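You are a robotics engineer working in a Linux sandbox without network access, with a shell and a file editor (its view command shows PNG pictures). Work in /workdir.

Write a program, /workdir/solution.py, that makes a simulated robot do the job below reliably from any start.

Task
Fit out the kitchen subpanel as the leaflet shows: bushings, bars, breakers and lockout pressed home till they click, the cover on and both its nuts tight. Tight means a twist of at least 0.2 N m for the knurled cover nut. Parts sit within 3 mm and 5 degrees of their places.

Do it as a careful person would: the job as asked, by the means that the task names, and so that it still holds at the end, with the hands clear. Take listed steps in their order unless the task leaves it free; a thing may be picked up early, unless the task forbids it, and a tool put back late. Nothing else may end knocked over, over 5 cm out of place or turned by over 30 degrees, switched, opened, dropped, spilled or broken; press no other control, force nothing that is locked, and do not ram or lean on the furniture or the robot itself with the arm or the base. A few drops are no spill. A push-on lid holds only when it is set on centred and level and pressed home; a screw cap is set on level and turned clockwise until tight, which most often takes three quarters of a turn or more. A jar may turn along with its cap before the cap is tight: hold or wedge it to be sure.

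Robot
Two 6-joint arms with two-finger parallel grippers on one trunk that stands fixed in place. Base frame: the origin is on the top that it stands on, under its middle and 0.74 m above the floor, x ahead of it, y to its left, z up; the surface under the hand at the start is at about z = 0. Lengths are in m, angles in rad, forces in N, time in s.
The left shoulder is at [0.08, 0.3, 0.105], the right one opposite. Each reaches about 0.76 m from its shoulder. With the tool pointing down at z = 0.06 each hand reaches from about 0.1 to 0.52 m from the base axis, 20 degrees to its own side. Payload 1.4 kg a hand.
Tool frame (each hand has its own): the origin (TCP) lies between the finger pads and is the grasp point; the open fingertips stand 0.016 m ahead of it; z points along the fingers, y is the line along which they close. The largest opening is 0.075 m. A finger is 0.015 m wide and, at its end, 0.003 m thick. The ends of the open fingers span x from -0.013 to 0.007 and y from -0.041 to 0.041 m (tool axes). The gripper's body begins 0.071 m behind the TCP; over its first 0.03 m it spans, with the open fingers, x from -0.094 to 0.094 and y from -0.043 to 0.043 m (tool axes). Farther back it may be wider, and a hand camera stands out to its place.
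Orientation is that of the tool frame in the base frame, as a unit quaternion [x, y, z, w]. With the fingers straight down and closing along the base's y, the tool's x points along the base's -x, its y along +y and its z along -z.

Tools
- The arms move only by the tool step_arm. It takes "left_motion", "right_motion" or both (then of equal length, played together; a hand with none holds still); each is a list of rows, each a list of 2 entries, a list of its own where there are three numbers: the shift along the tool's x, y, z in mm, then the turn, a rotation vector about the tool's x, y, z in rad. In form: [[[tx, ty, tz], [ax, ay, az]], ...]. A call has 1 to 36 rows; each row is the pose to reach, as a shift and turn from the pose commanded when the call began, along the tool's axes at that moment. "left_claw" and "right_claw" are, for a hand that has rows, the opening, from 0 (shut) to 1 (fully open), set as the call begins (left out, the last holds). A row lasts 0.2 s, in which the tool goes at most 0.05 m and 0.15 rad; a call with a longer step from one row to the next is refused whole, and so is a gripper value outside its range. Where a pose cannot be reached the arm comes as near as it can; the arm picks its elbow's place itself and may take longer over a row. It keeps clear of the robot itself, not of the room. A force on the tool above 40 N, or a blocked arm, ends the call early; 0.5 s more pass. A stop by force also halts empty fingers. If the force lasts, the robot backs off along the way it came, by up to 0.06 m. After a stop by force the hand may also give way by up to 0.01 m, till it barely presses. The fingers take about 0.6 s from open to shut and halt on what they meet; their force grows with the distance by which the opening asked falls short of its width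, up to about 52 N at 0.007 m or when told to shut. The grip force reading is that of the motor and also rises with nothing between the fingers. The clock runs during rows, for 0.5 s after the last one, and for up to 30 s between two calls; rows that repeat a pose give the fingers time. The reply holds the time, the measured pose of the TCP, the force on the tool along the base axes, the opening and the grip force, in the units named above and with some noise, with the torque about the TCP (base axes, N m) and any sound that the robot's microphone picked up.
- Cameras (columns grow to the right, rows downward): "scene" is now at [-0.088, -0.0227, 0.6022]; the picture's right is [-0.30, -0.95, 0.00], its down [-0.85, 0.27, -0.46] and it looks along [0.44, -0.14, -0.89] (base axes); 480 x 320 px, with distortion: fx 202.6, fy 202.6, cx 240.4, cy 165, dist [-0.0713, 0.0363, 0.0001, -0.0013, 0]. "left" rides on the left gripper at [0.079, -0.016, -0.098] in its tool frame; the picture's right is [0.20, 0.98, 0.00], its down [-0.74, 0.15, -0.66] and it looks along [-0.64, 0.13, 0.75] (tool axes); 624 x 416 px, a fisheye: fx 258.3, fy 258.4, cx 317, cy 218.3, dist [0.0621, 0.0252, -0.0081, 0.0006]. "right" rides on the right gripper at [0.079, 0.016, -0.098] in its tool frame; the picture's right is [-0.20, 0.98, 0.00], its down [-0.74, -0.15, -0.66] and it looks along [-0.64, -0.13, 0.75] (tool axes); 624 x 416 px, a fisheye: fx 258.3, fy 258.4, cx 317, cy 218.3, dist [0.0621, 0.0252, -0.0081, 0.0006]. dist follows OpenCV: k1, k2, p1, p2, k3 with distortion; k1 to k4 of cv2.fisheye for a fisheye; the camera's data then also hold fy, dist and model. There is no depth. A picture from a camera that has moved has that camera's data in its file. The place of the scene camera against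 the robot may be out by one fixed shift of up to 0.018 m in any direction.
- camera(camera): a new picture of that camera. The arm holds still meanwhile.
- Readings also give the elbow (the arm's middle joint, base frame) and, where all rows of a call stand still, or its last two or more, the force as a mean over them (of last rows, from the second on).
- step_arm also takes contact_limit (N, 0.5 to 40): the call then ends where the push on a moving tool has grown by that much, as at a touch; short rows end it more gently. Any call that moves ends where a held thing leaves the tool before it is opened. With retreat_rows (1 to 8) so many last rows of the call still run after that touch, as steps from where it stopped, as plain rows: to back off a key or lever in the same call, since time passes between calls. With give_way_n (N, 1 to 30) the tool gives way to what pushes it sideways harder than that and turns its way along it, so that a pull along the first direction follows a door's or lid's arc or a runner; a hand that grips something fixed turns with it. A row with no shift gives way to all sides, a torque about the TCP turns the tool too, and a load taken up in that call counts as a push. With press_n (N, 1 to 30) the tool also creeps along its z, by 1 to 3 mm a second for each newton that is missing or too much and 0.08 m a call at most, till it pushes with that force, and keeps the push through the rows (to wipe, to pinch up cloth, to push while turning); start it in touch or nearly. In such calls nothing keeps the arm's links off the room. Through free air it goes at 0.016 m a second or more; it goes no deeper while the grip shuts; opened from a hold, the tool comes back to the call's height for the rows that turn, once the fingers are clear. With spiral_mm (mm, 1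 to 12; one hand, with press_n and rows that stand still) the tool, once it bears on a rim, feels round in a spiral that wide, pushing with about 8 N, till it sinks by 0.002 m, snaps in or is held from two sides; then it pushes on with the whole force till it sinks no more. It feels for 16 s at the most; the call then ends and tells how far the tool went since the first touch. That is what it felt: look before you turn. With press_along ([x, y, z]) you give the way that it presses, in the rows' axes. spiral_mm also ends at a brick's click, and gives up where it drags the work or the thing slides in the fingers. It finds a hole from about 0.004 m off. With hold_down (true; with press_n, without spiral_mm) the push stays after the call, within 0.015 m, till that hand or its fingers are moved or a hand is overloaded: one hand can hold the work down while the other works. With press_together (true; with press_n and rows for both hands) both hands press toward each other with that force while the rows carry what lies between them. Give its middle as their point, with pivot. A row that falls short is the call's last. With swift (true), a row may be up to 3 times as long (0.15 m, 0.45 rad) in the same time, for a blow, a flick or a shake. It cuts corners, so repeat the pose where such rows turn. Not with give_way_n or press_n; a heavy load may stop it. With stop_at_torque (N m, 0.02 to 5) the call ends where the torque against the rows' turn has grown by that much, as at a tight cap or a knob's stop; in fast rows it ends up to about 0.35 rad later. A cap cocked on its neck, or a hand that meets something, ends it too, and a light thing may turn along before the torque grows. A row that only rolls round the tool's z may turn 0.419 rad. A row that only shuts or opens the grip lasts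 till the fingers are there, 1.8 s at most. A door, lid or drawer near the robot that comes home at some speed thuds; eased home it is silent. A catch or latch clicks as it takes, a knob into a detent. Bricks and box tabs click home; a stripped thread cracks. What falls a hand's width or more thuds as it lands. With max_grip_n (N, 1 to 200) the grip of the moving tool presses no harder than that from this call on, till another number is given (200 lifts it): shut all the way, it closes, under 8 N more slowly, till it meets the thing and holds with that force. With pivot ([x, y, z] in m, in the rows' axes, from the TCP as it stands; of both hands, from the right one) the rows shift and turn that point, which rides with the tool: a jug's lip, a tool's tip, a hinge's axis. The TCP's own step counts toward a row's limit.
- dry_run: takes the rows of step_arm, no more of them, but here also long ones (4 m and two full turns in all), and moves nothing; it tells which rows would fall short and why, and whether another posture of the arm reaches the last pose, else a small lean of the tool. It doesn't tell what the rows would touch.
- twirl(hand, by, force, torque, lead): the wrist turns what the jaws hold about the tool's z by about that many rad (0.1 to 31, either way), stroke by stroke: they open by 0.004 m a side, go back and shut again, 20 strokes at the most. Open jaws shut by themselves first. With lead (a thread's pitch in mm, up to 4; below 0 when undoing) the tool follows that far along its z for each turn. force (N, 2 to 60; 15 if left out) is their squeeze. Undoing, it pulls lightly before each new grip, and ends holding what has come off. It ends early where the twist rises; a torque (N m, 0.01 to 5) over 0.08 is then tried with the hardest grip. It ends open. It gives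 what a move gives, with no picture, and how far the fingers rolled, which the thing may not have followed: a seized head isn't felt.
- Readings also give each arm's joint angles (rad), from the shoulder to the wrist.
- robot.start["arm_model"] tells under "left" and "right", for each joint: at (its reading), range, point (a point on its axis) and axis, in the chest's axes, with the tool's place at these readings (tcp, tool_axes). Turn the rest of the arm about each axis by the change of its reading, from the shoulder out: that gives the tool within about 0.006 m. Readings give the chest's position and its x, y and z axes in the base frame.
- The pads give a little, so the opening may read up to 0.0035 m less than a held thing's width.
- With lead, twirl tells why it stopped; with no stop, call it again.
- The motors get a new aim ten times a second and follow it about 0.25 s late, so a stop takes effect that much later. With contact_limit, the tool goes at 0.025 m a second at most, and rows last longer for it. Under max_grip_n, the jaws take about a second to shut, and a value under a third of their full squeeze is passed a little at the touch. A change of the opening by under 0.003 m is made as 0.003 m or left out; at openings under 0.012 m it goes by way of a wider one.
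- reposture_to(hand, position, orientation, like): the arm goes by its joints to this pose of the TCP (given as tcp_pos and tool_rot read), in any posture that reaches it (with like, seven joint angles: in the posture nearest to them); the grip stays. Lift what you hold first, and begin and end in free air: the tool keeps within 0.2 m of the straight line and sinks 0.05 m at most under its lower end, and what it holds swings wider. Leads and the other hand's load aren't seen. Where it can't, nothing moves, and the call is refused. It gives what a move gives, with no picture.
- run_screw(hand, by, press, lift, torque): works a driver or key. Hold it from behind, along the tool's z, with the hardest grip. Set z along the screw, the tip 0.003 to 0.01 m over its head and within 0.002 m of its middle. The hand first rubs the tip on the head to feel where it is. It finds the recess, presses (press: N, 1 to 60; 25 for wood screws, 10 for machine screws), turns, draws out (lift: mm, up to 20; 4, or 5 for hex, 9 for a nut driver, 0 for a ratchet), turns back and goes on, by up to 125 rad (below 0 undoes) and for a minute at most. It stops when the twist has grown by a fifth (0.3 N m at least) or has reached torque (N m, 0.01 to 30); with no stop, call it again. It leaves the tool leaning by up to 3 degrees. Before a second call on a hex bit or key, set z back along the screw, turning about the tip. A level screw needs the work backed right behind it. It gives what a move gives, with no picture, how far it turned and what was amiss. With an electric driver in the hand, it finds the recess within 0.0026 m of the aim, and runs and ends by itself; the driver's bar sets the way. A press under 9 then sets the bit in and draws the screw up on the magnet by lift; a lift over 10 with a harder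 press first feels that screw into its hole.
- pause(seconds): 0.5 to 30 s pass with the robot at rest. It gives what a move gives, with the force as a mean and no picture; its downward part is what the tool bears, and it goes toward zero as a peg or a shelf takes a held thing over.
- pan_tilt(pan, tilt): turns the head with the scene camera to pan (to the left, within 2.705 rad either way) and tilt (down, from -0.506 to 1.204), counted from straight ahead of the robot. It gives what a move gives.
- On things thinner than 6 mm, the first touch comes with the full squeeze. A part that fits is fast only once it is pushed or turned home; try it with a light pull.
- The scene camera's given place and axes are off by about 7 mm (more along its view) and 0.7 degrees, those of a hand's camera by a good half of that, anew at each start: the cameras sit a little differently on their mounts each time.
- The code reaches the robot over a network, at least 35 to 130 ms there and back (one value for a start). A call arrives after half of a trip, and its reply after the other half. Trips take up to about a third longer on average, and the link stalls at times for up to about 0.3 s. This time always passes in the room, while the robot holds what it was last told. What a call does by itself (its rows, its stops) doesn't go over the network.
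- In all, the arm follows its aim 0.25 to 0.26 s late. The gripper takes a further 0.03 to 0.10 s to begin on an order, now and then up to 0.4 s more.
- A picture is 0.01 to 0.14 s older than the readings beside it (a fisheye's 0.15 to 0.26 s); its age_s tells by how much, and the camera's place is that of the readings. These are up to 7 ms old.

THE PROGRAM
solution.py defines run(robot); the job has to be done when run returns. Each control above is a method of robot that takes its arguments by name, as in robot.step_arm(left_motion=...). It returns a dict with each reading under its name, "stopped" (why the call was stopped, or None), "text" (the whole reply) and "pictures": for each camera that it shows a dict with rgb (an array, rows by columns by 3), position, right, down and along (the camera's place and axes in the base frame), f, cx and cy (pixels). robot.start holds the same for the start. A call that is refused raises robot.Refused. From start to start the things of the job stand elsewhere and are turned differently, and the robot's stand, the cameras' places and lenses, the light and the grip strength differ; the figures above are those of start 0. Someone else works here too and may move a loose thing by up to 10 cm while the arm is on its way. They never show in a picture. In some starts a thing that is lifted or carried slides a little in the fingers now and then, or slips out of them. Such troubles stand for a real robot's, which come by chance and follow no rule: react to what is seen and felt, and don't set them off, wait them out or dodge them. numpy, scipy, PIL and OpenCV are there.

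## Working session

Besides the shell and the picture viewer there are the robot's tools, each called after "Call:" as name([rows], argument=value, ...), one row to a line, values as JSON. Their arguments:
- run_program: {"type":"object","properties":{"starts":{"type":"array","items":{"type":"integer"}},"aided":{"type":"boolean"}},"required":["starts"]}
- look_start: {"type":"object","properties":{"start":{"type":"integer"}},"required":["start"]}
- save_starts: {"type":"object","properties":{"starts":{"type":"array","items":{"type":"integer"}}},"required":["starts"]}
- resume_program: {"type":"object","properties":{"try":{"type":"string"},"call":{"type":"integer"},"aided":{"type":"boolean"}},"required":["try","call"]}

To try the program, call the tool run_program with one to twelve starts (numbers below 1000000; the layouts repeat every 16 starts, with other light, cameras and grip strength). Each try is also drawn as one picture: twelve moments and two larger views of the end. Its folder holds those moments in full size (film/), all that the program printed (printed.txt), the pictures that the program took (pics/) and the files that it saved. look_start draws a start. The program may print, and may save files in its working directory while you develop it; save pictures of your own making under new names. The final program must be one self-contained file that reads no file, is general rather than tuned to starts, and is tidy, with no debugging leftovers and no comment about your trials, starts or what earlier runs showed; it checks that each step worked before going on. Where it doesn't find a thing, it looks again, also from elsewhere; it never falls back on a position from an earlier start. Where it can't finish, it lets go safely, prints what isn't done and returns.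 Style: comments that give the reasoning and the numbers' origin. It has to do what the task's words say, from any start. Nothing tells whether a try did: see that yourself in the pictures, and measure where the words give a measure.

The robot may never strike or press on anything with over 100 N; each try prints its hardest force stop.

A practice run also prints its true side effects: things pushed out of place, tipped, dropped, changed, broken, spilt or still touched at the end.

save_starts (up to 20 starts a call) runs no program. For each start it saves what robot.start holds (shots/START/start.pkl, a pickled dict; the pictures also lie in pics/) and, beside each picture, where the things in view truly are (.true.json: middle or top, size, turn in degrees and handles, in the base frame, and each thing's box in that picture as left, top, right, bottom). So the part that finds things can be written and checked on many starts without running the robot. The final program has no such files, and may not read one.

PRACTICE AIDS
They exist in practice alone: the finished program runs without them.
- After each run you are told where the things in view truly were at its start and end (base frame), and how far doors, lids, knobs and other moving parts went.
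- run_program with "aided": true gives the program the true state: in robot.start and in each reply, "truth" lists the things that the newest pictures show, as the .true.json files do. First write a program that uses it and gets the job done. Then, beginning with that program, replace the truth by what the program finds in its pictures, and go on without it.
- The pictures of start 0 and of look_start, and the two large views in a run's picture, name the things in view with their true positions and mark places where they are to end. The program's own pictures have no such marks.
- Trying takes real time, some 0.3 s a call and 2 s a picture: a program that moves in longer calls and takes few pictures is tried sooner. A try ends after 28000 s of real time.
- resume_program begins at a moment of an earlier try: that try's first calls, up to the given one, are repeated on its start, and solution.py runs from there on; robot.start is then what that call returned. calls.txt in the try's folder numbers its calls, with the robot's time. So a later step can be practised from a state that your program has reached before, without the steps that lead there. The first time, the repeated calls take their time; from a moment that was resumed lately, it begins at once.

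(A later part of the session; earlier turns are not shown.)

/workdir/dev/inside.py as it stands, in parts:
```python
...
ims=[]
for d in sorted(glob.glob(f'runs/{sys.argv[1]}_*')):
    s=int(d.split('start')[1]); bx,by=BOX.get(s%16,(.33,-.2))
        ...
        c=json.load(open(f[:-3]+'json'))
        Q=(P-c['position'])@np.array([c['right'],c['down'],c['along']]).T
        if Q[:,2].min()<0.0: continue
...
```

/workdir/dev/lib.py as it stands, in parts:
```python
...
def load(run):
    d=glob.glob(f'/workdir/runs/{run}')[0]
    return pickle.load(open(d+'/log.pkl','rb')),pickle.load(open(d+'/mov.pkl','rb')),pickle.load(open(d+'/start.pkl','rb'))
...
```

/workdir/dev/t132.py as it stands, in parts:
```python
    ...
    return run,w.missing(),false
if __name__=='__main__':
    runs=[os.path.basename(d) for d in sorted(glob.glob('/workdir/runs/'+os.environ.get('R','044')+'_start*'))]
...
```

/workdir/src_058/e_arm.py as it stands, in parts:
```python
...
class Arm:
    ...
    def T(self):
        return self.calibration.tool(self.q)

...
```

View /workdir/tmp/a.png

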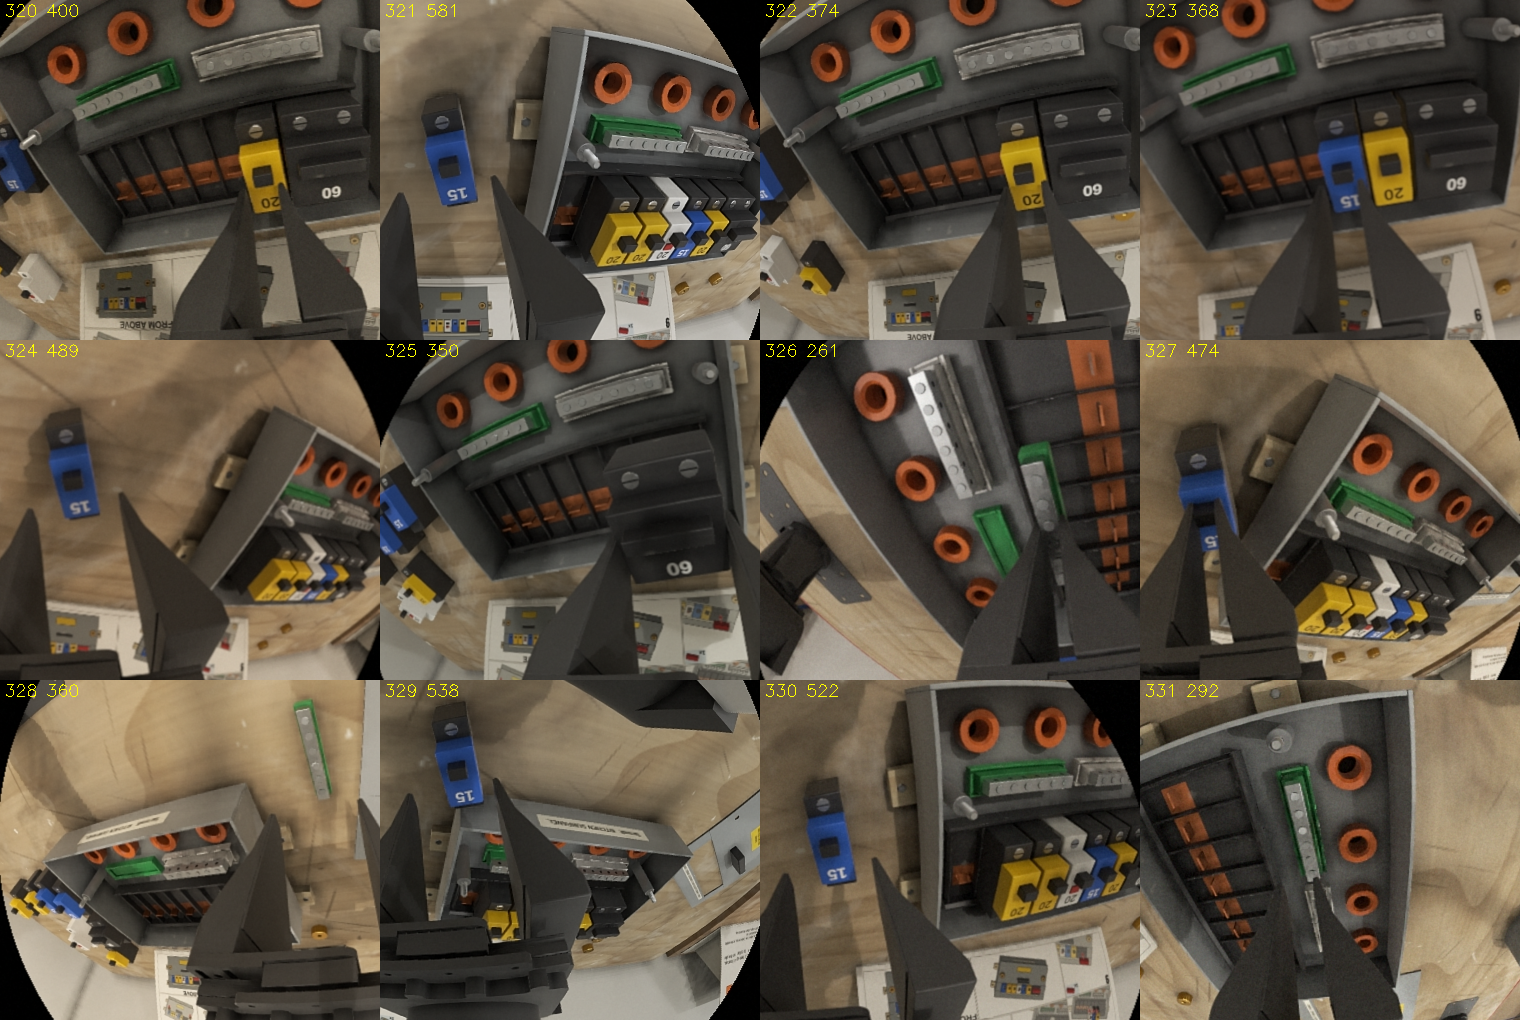

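View /workdir/tmp/b.png

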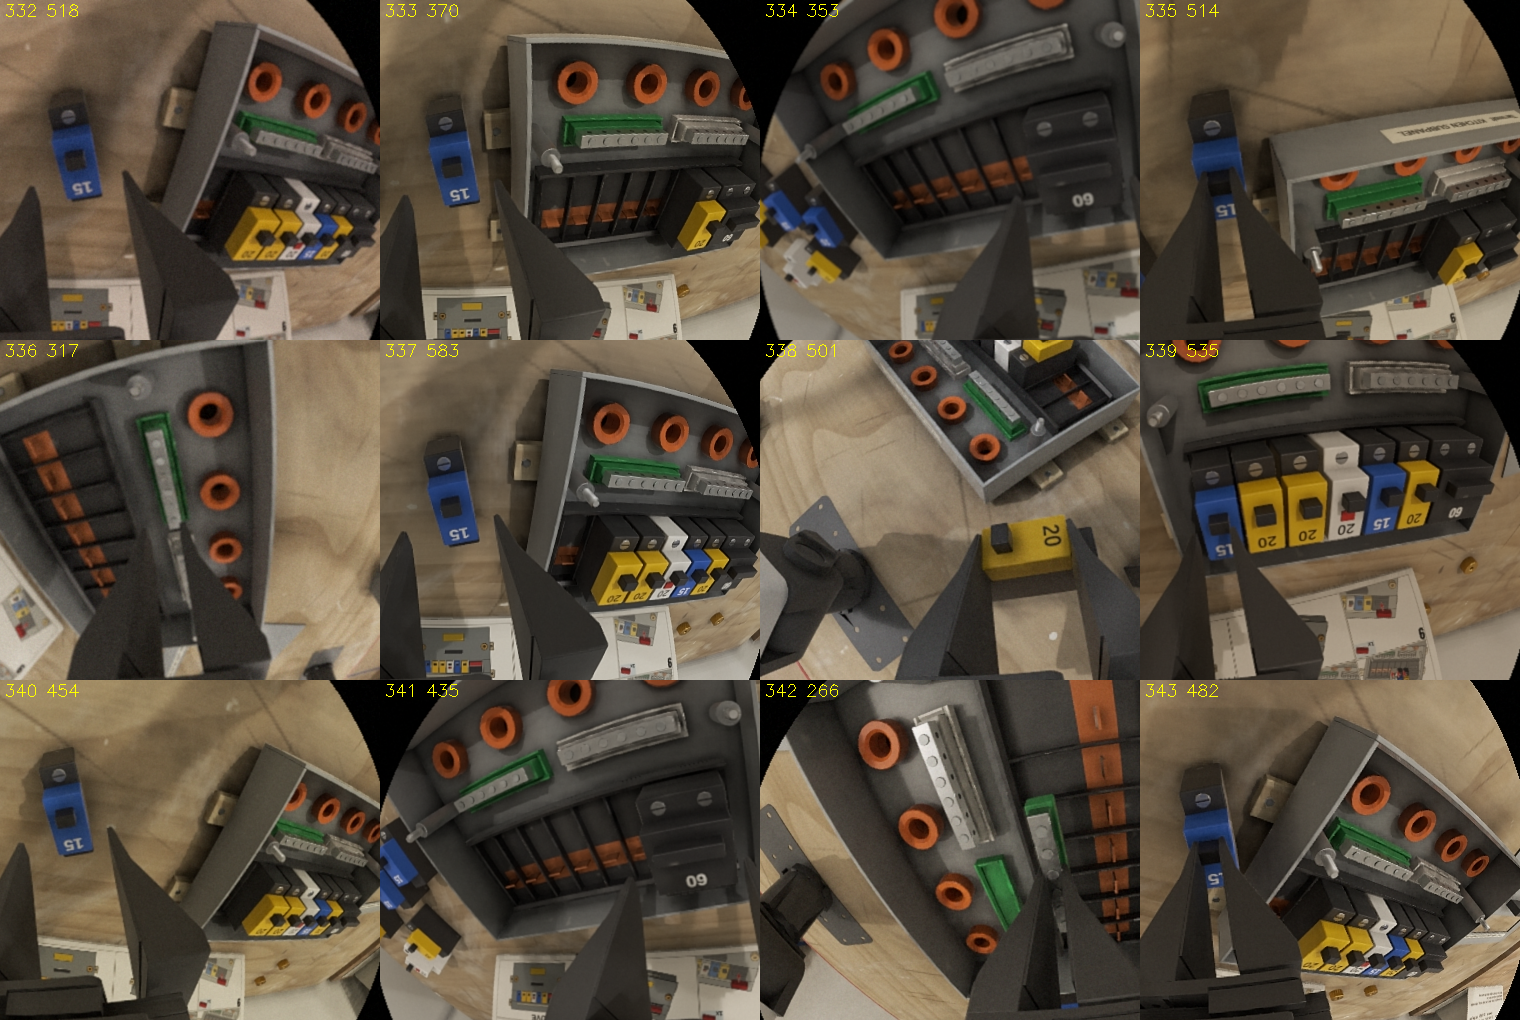

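```bash
cd /workdir; cat > dev/grips.py <<'E'
"""grips.py RUN OUT : per try, a row of the pictures taken at each grip, each with the picture after it below"""
import sys, glob, json, cv2, numpy as np
BOX={0:(.33,-.15),6:(.33,-.30),10:(.28,-.15),11:(.33,-.15)}
def tcp(c,side):
    s=1 if side=='right' else -1
    Rc=np.array([[-.20*s,.98,0],[-.74,-.15*s,-.66],[-.64,-.13*s,.75]]); Rw=np.array([c['right'],c['down'],c['along']])
    R=Rw.T@Rc
    return np.array(c['position'])-R@np.array([.079,.016*s,-.098])
def pics(d):
    out=[]
    for f in sorted(glob.glob(d+'/pics/*t.png'),key=lambda f:int(f.split('/')[-1].split('_')[0])):
        n,side=f.split('/')[-1][:-4].split('_'); out.append((int(n),side,f,tcp(json.load(open(f[:-3]+'json')),side)))
    return out
if __name__=='__main__':
    rows=[]; S=56
    for d in sorted(glob.glob(f'runs/{sys.argv[1]}_*')):
        s=int(d.split('start')[1]); bx,by=BOX.get(s%16,(.33,-.2)); ps=pics(d)
        g=[k for k,(n,side,f,p) in enumerate(ps) if not(abs(p[0]-bx)<.088 and abs(p[1]-by)<.135) and p[2]<0.078]
        g=[k for k in g if ps[k][3][2]<0.036 or k+1 not in g]
        row=np.zeros((2*S+12,27*S,3),'u1')
        for j,k in enumerate(g[:27]):
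            for r in (0,1):
                if k+r<len(ps): row[12+r*S:12+(r+1)*S,j*S:(j+1)*S-1]=cv2.resize(cv2.imread(ps[k+r][2])[100:260,237:397],(S-1,S),interpolation=cv2.INTER_AREA)
            cv2.putText(row,(f"{s}:" if j==0 else "")+str(ps[k][0]),(j*S,10),0,0.36,(0,255,255),1)
        rows.append(row); print(s,len(g),len(ps),end=' | ')
    cv2.imwrite(sys.argv[2],np.vstack(rows))
E
python dev/grips.py 059 tmp/a.png; echo; python dev/grips.py 060 tmp/b.png
```

```text
320 22 139 | 321 24 141 | 322 20 122 | 323 21 126 | 324 21 134 | 325 24 140 | 326 20 121 | 327 20 123 | 328 21 127 | 329 21 130 | 330 20 139 | 331 20 132 | 
332 21 128 | 333 21 136 | 334 22 138 | 335 23 164 | 336 21 130 | 337 25 142 | 338 24 137 | 339 21 137 | 340 21 128 | 341 26 159 | 342 19 116 | 343 20 123 | 
```

View /workdir/tmp/a.png

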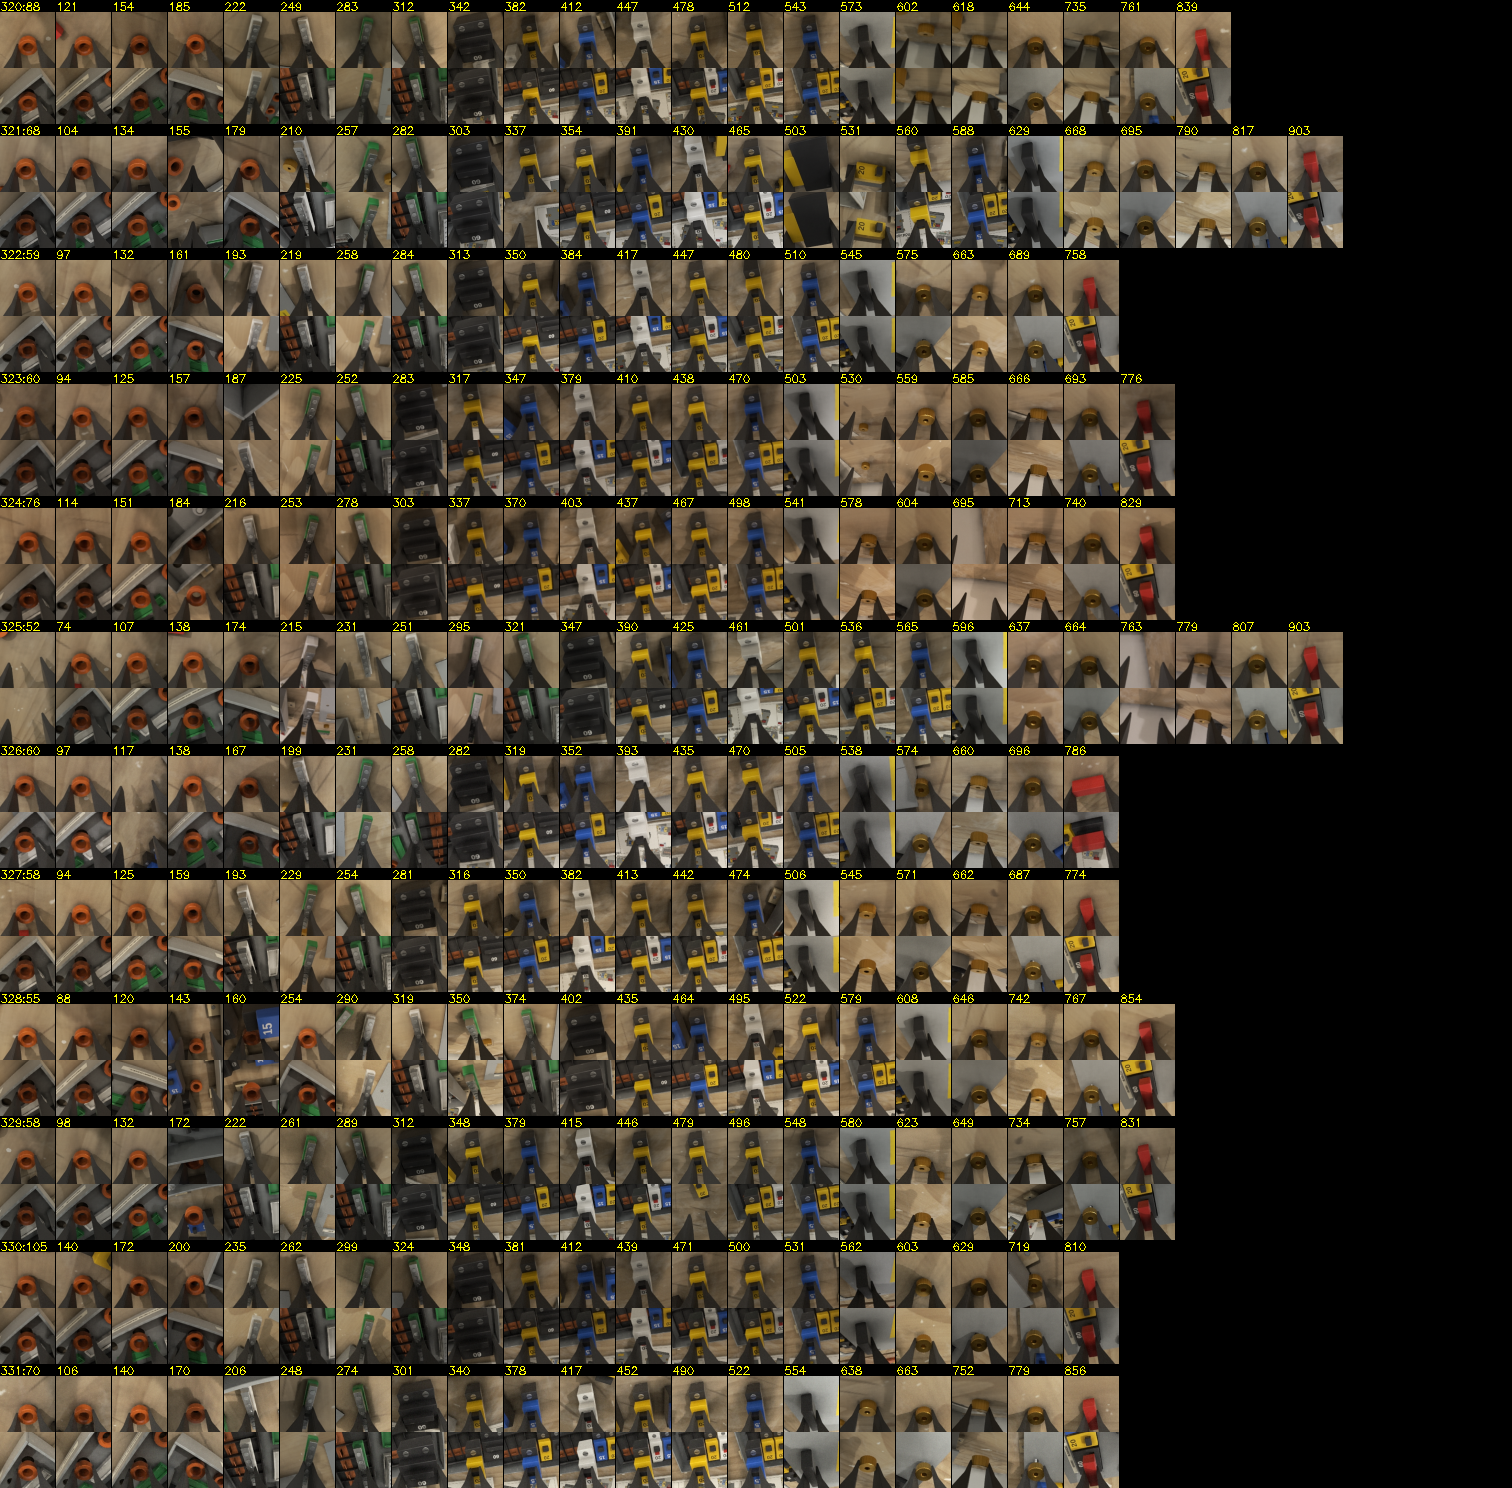

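View /workdir/tmp/b.png

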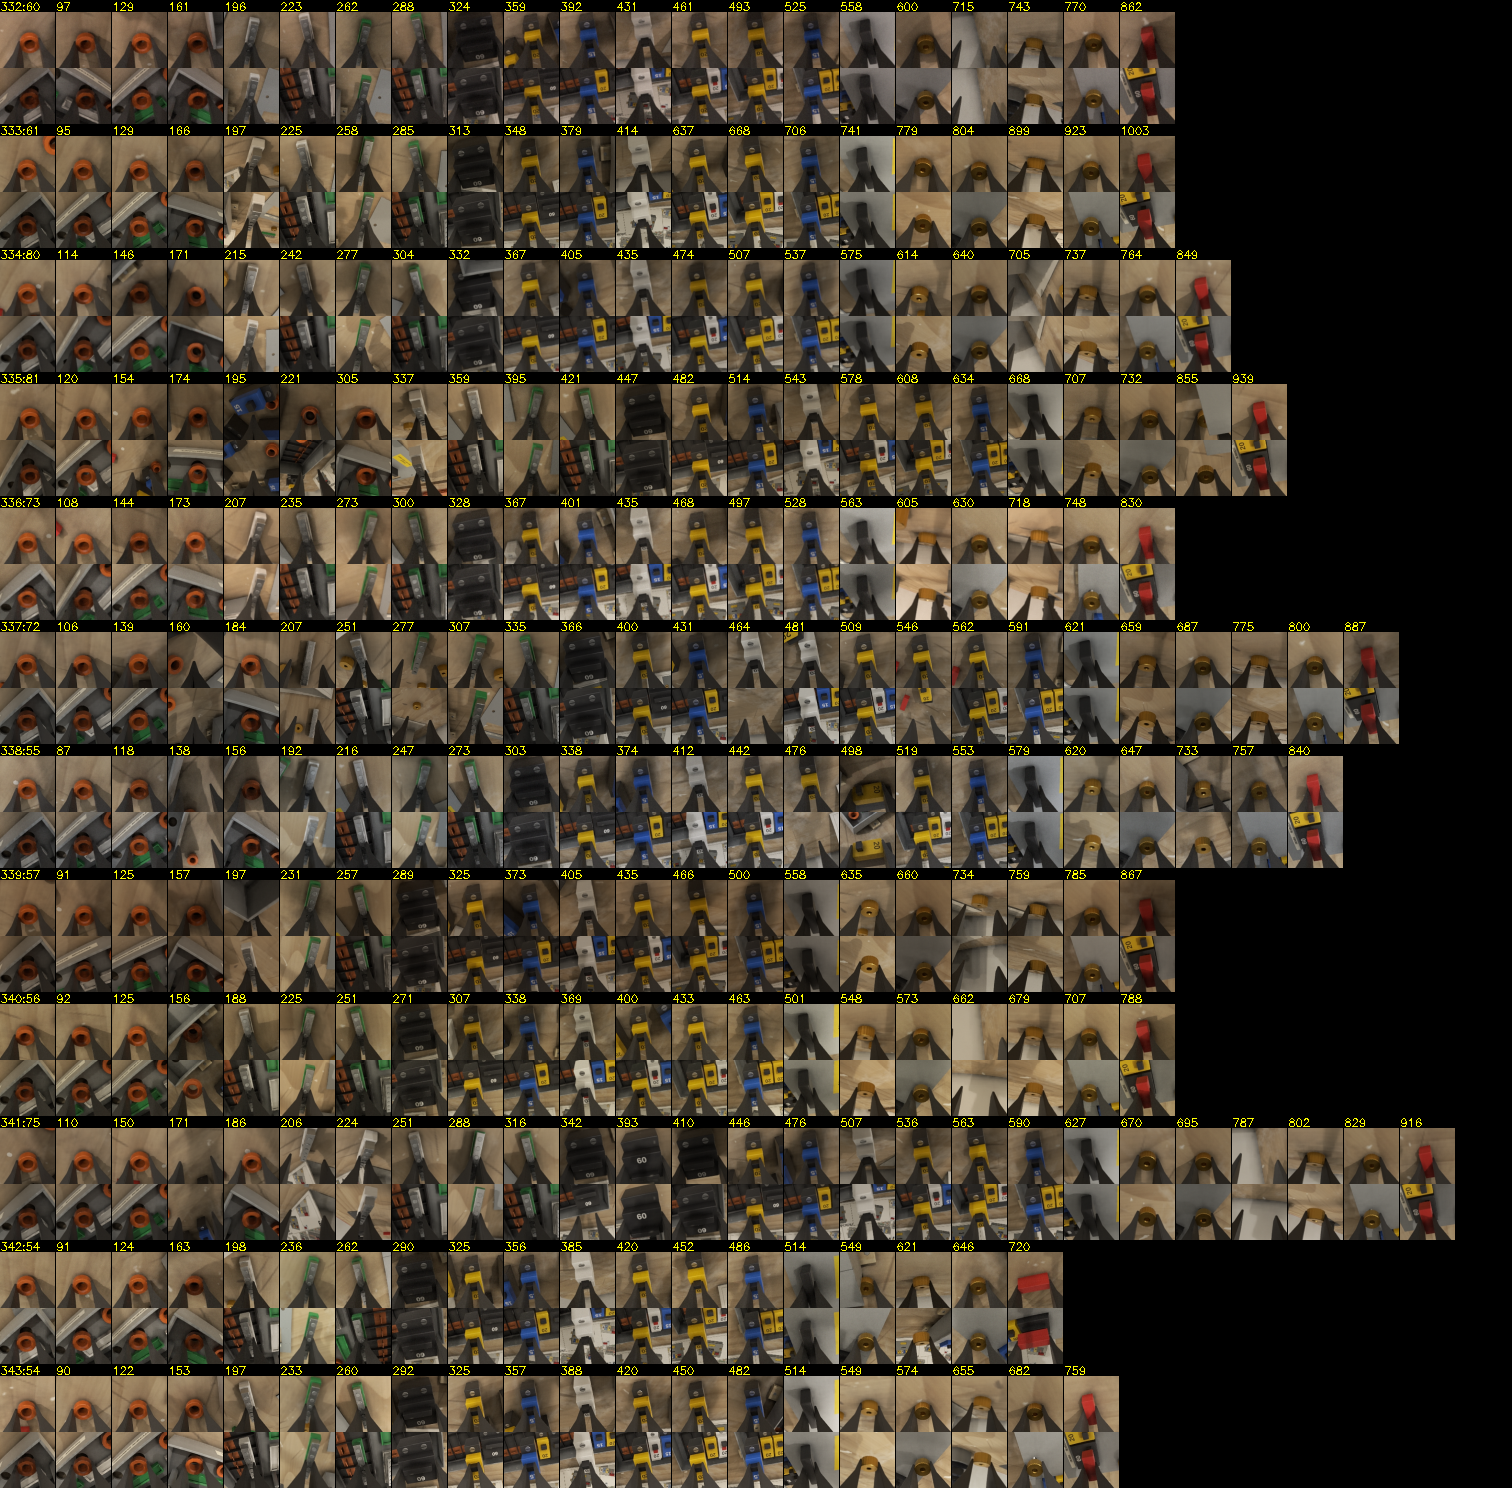

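```bash
cd /workdir; cat > dev/epis.py <<'E'
import sys, cv2, numpy as np
sys.path.insert(0,'dev')
from grips import pics
rows=[]; W,H=150,150
for spec in sys.argv[1:]:
    run,s,a,b=spec.split(':'); ps=[p for p in pics(f'runs/{run}_start{s}') if int(a)<=p[0]<=int(b)]
    if len(ps)>20: ps=[ps[int(i)] for i in np.linspace(0,len(ps)-1,20)]
    ims=[]
    for n,side,f,p in ps:
        im=cv2.resize(cv2.imread(f)[40:300,187:447],(W,H),interpolation=cv2.INTER_AREA); cv2.putText(im,f"{s}:{n}",(2,11),0,0.4,(0,255,255),1); ims.append(im)
    while len(ims)%10: ims.append(ims[0]*0)
    rows+=[np.hstack(ims[i:i+10]) for i in range(0,len(ims),10)]
cv2.imwrite('tmp/a.png',np.vstack(rows))
E
python dev/epis.py 060:333:414:630 060:335:154:305 059:328:140:254 060:339:558:625 059:326:258:282 059:328:374:402
```

```text
(no output)
```

View /workdir/tmp/a.png

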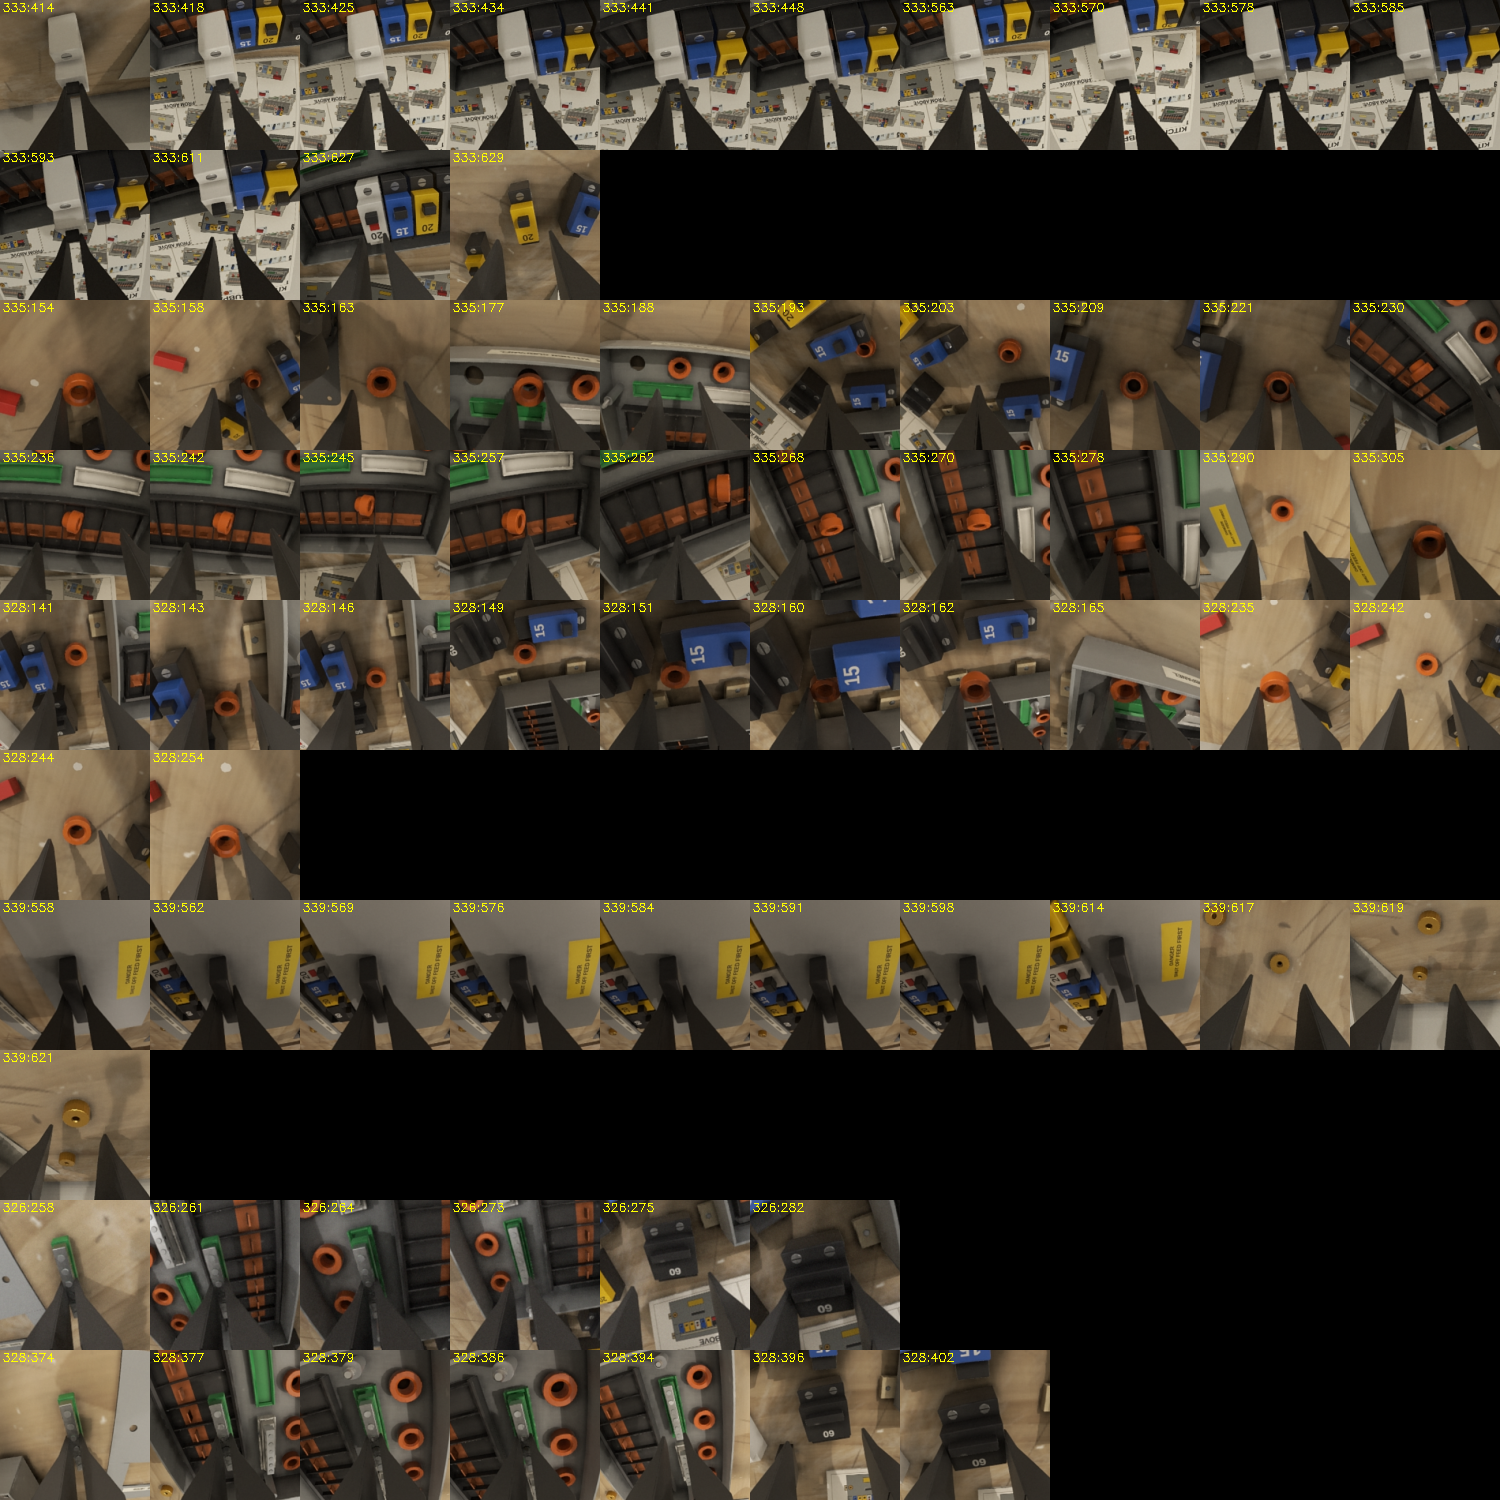

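```bash
cd /workdir; cmp solution.py runs/060_start343/solution.py && echo same-as-tried; sed -n 1,40p solution.py; grep -n "print(" solution.py; grep -n -i -E "truth|dev_|debug|TODO|pickle|imwrite|open\(" solution.py | head
```

```text
same-as-tried
"""Fits out the kitchen subpanel in the leaflet's order.

The arms' readings are degrees off, so nothing is done by them alone.  The hand cameras fit a model of
each part and of the box to the edges in their pictures; the box calibrates the arms, and the last
millimetres are felt.  The right hand does the fitting, and the left hands over what it can't reach.
A part counts as done only when its catch was heard, or it is seen in its place and its nut resists.
"""
import copy
import functools
import itertools
import math
import re
from collections import namedtuple

import cv2
import numpy as np
from numpy.lib.stride_tricks import sliding_window_view
from scipy.ndimage import map_coordinates
from scipy.optimize import least_squares
from scipy.spatial.distance import cdist
from scipy.spatial.transform import Rotation

MM = 1e-3
DEG = np.pi / 180
UP = np.array([0.0, 0.0, 1.0])


# ----------------------------------------------------------------------------
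# Poses: 4 x 4 matrices.  A "twist" is a shift and a rotation vector.
# ----------------------------------------------------------------------------

def rot(v):
    return cv2.Rodrigues(np.asarray(v, float).reshape(3, 1))[0]


def rotvec(R):
    return Rotation.from_matrix(R).as_rotvec()


def pose(p=(0, 0, 0), R=None):
2572:                print(f"The {self.out.side} arm didn't get clear: {trouble}.")
2582:        print("All parts are in, the cover is on, both nuts are tight and the lockout is on.")
2585:        print(f"Stopped, as {trouble}.  Not fitted: {', '.join(step.kind for step in left)}.")
```

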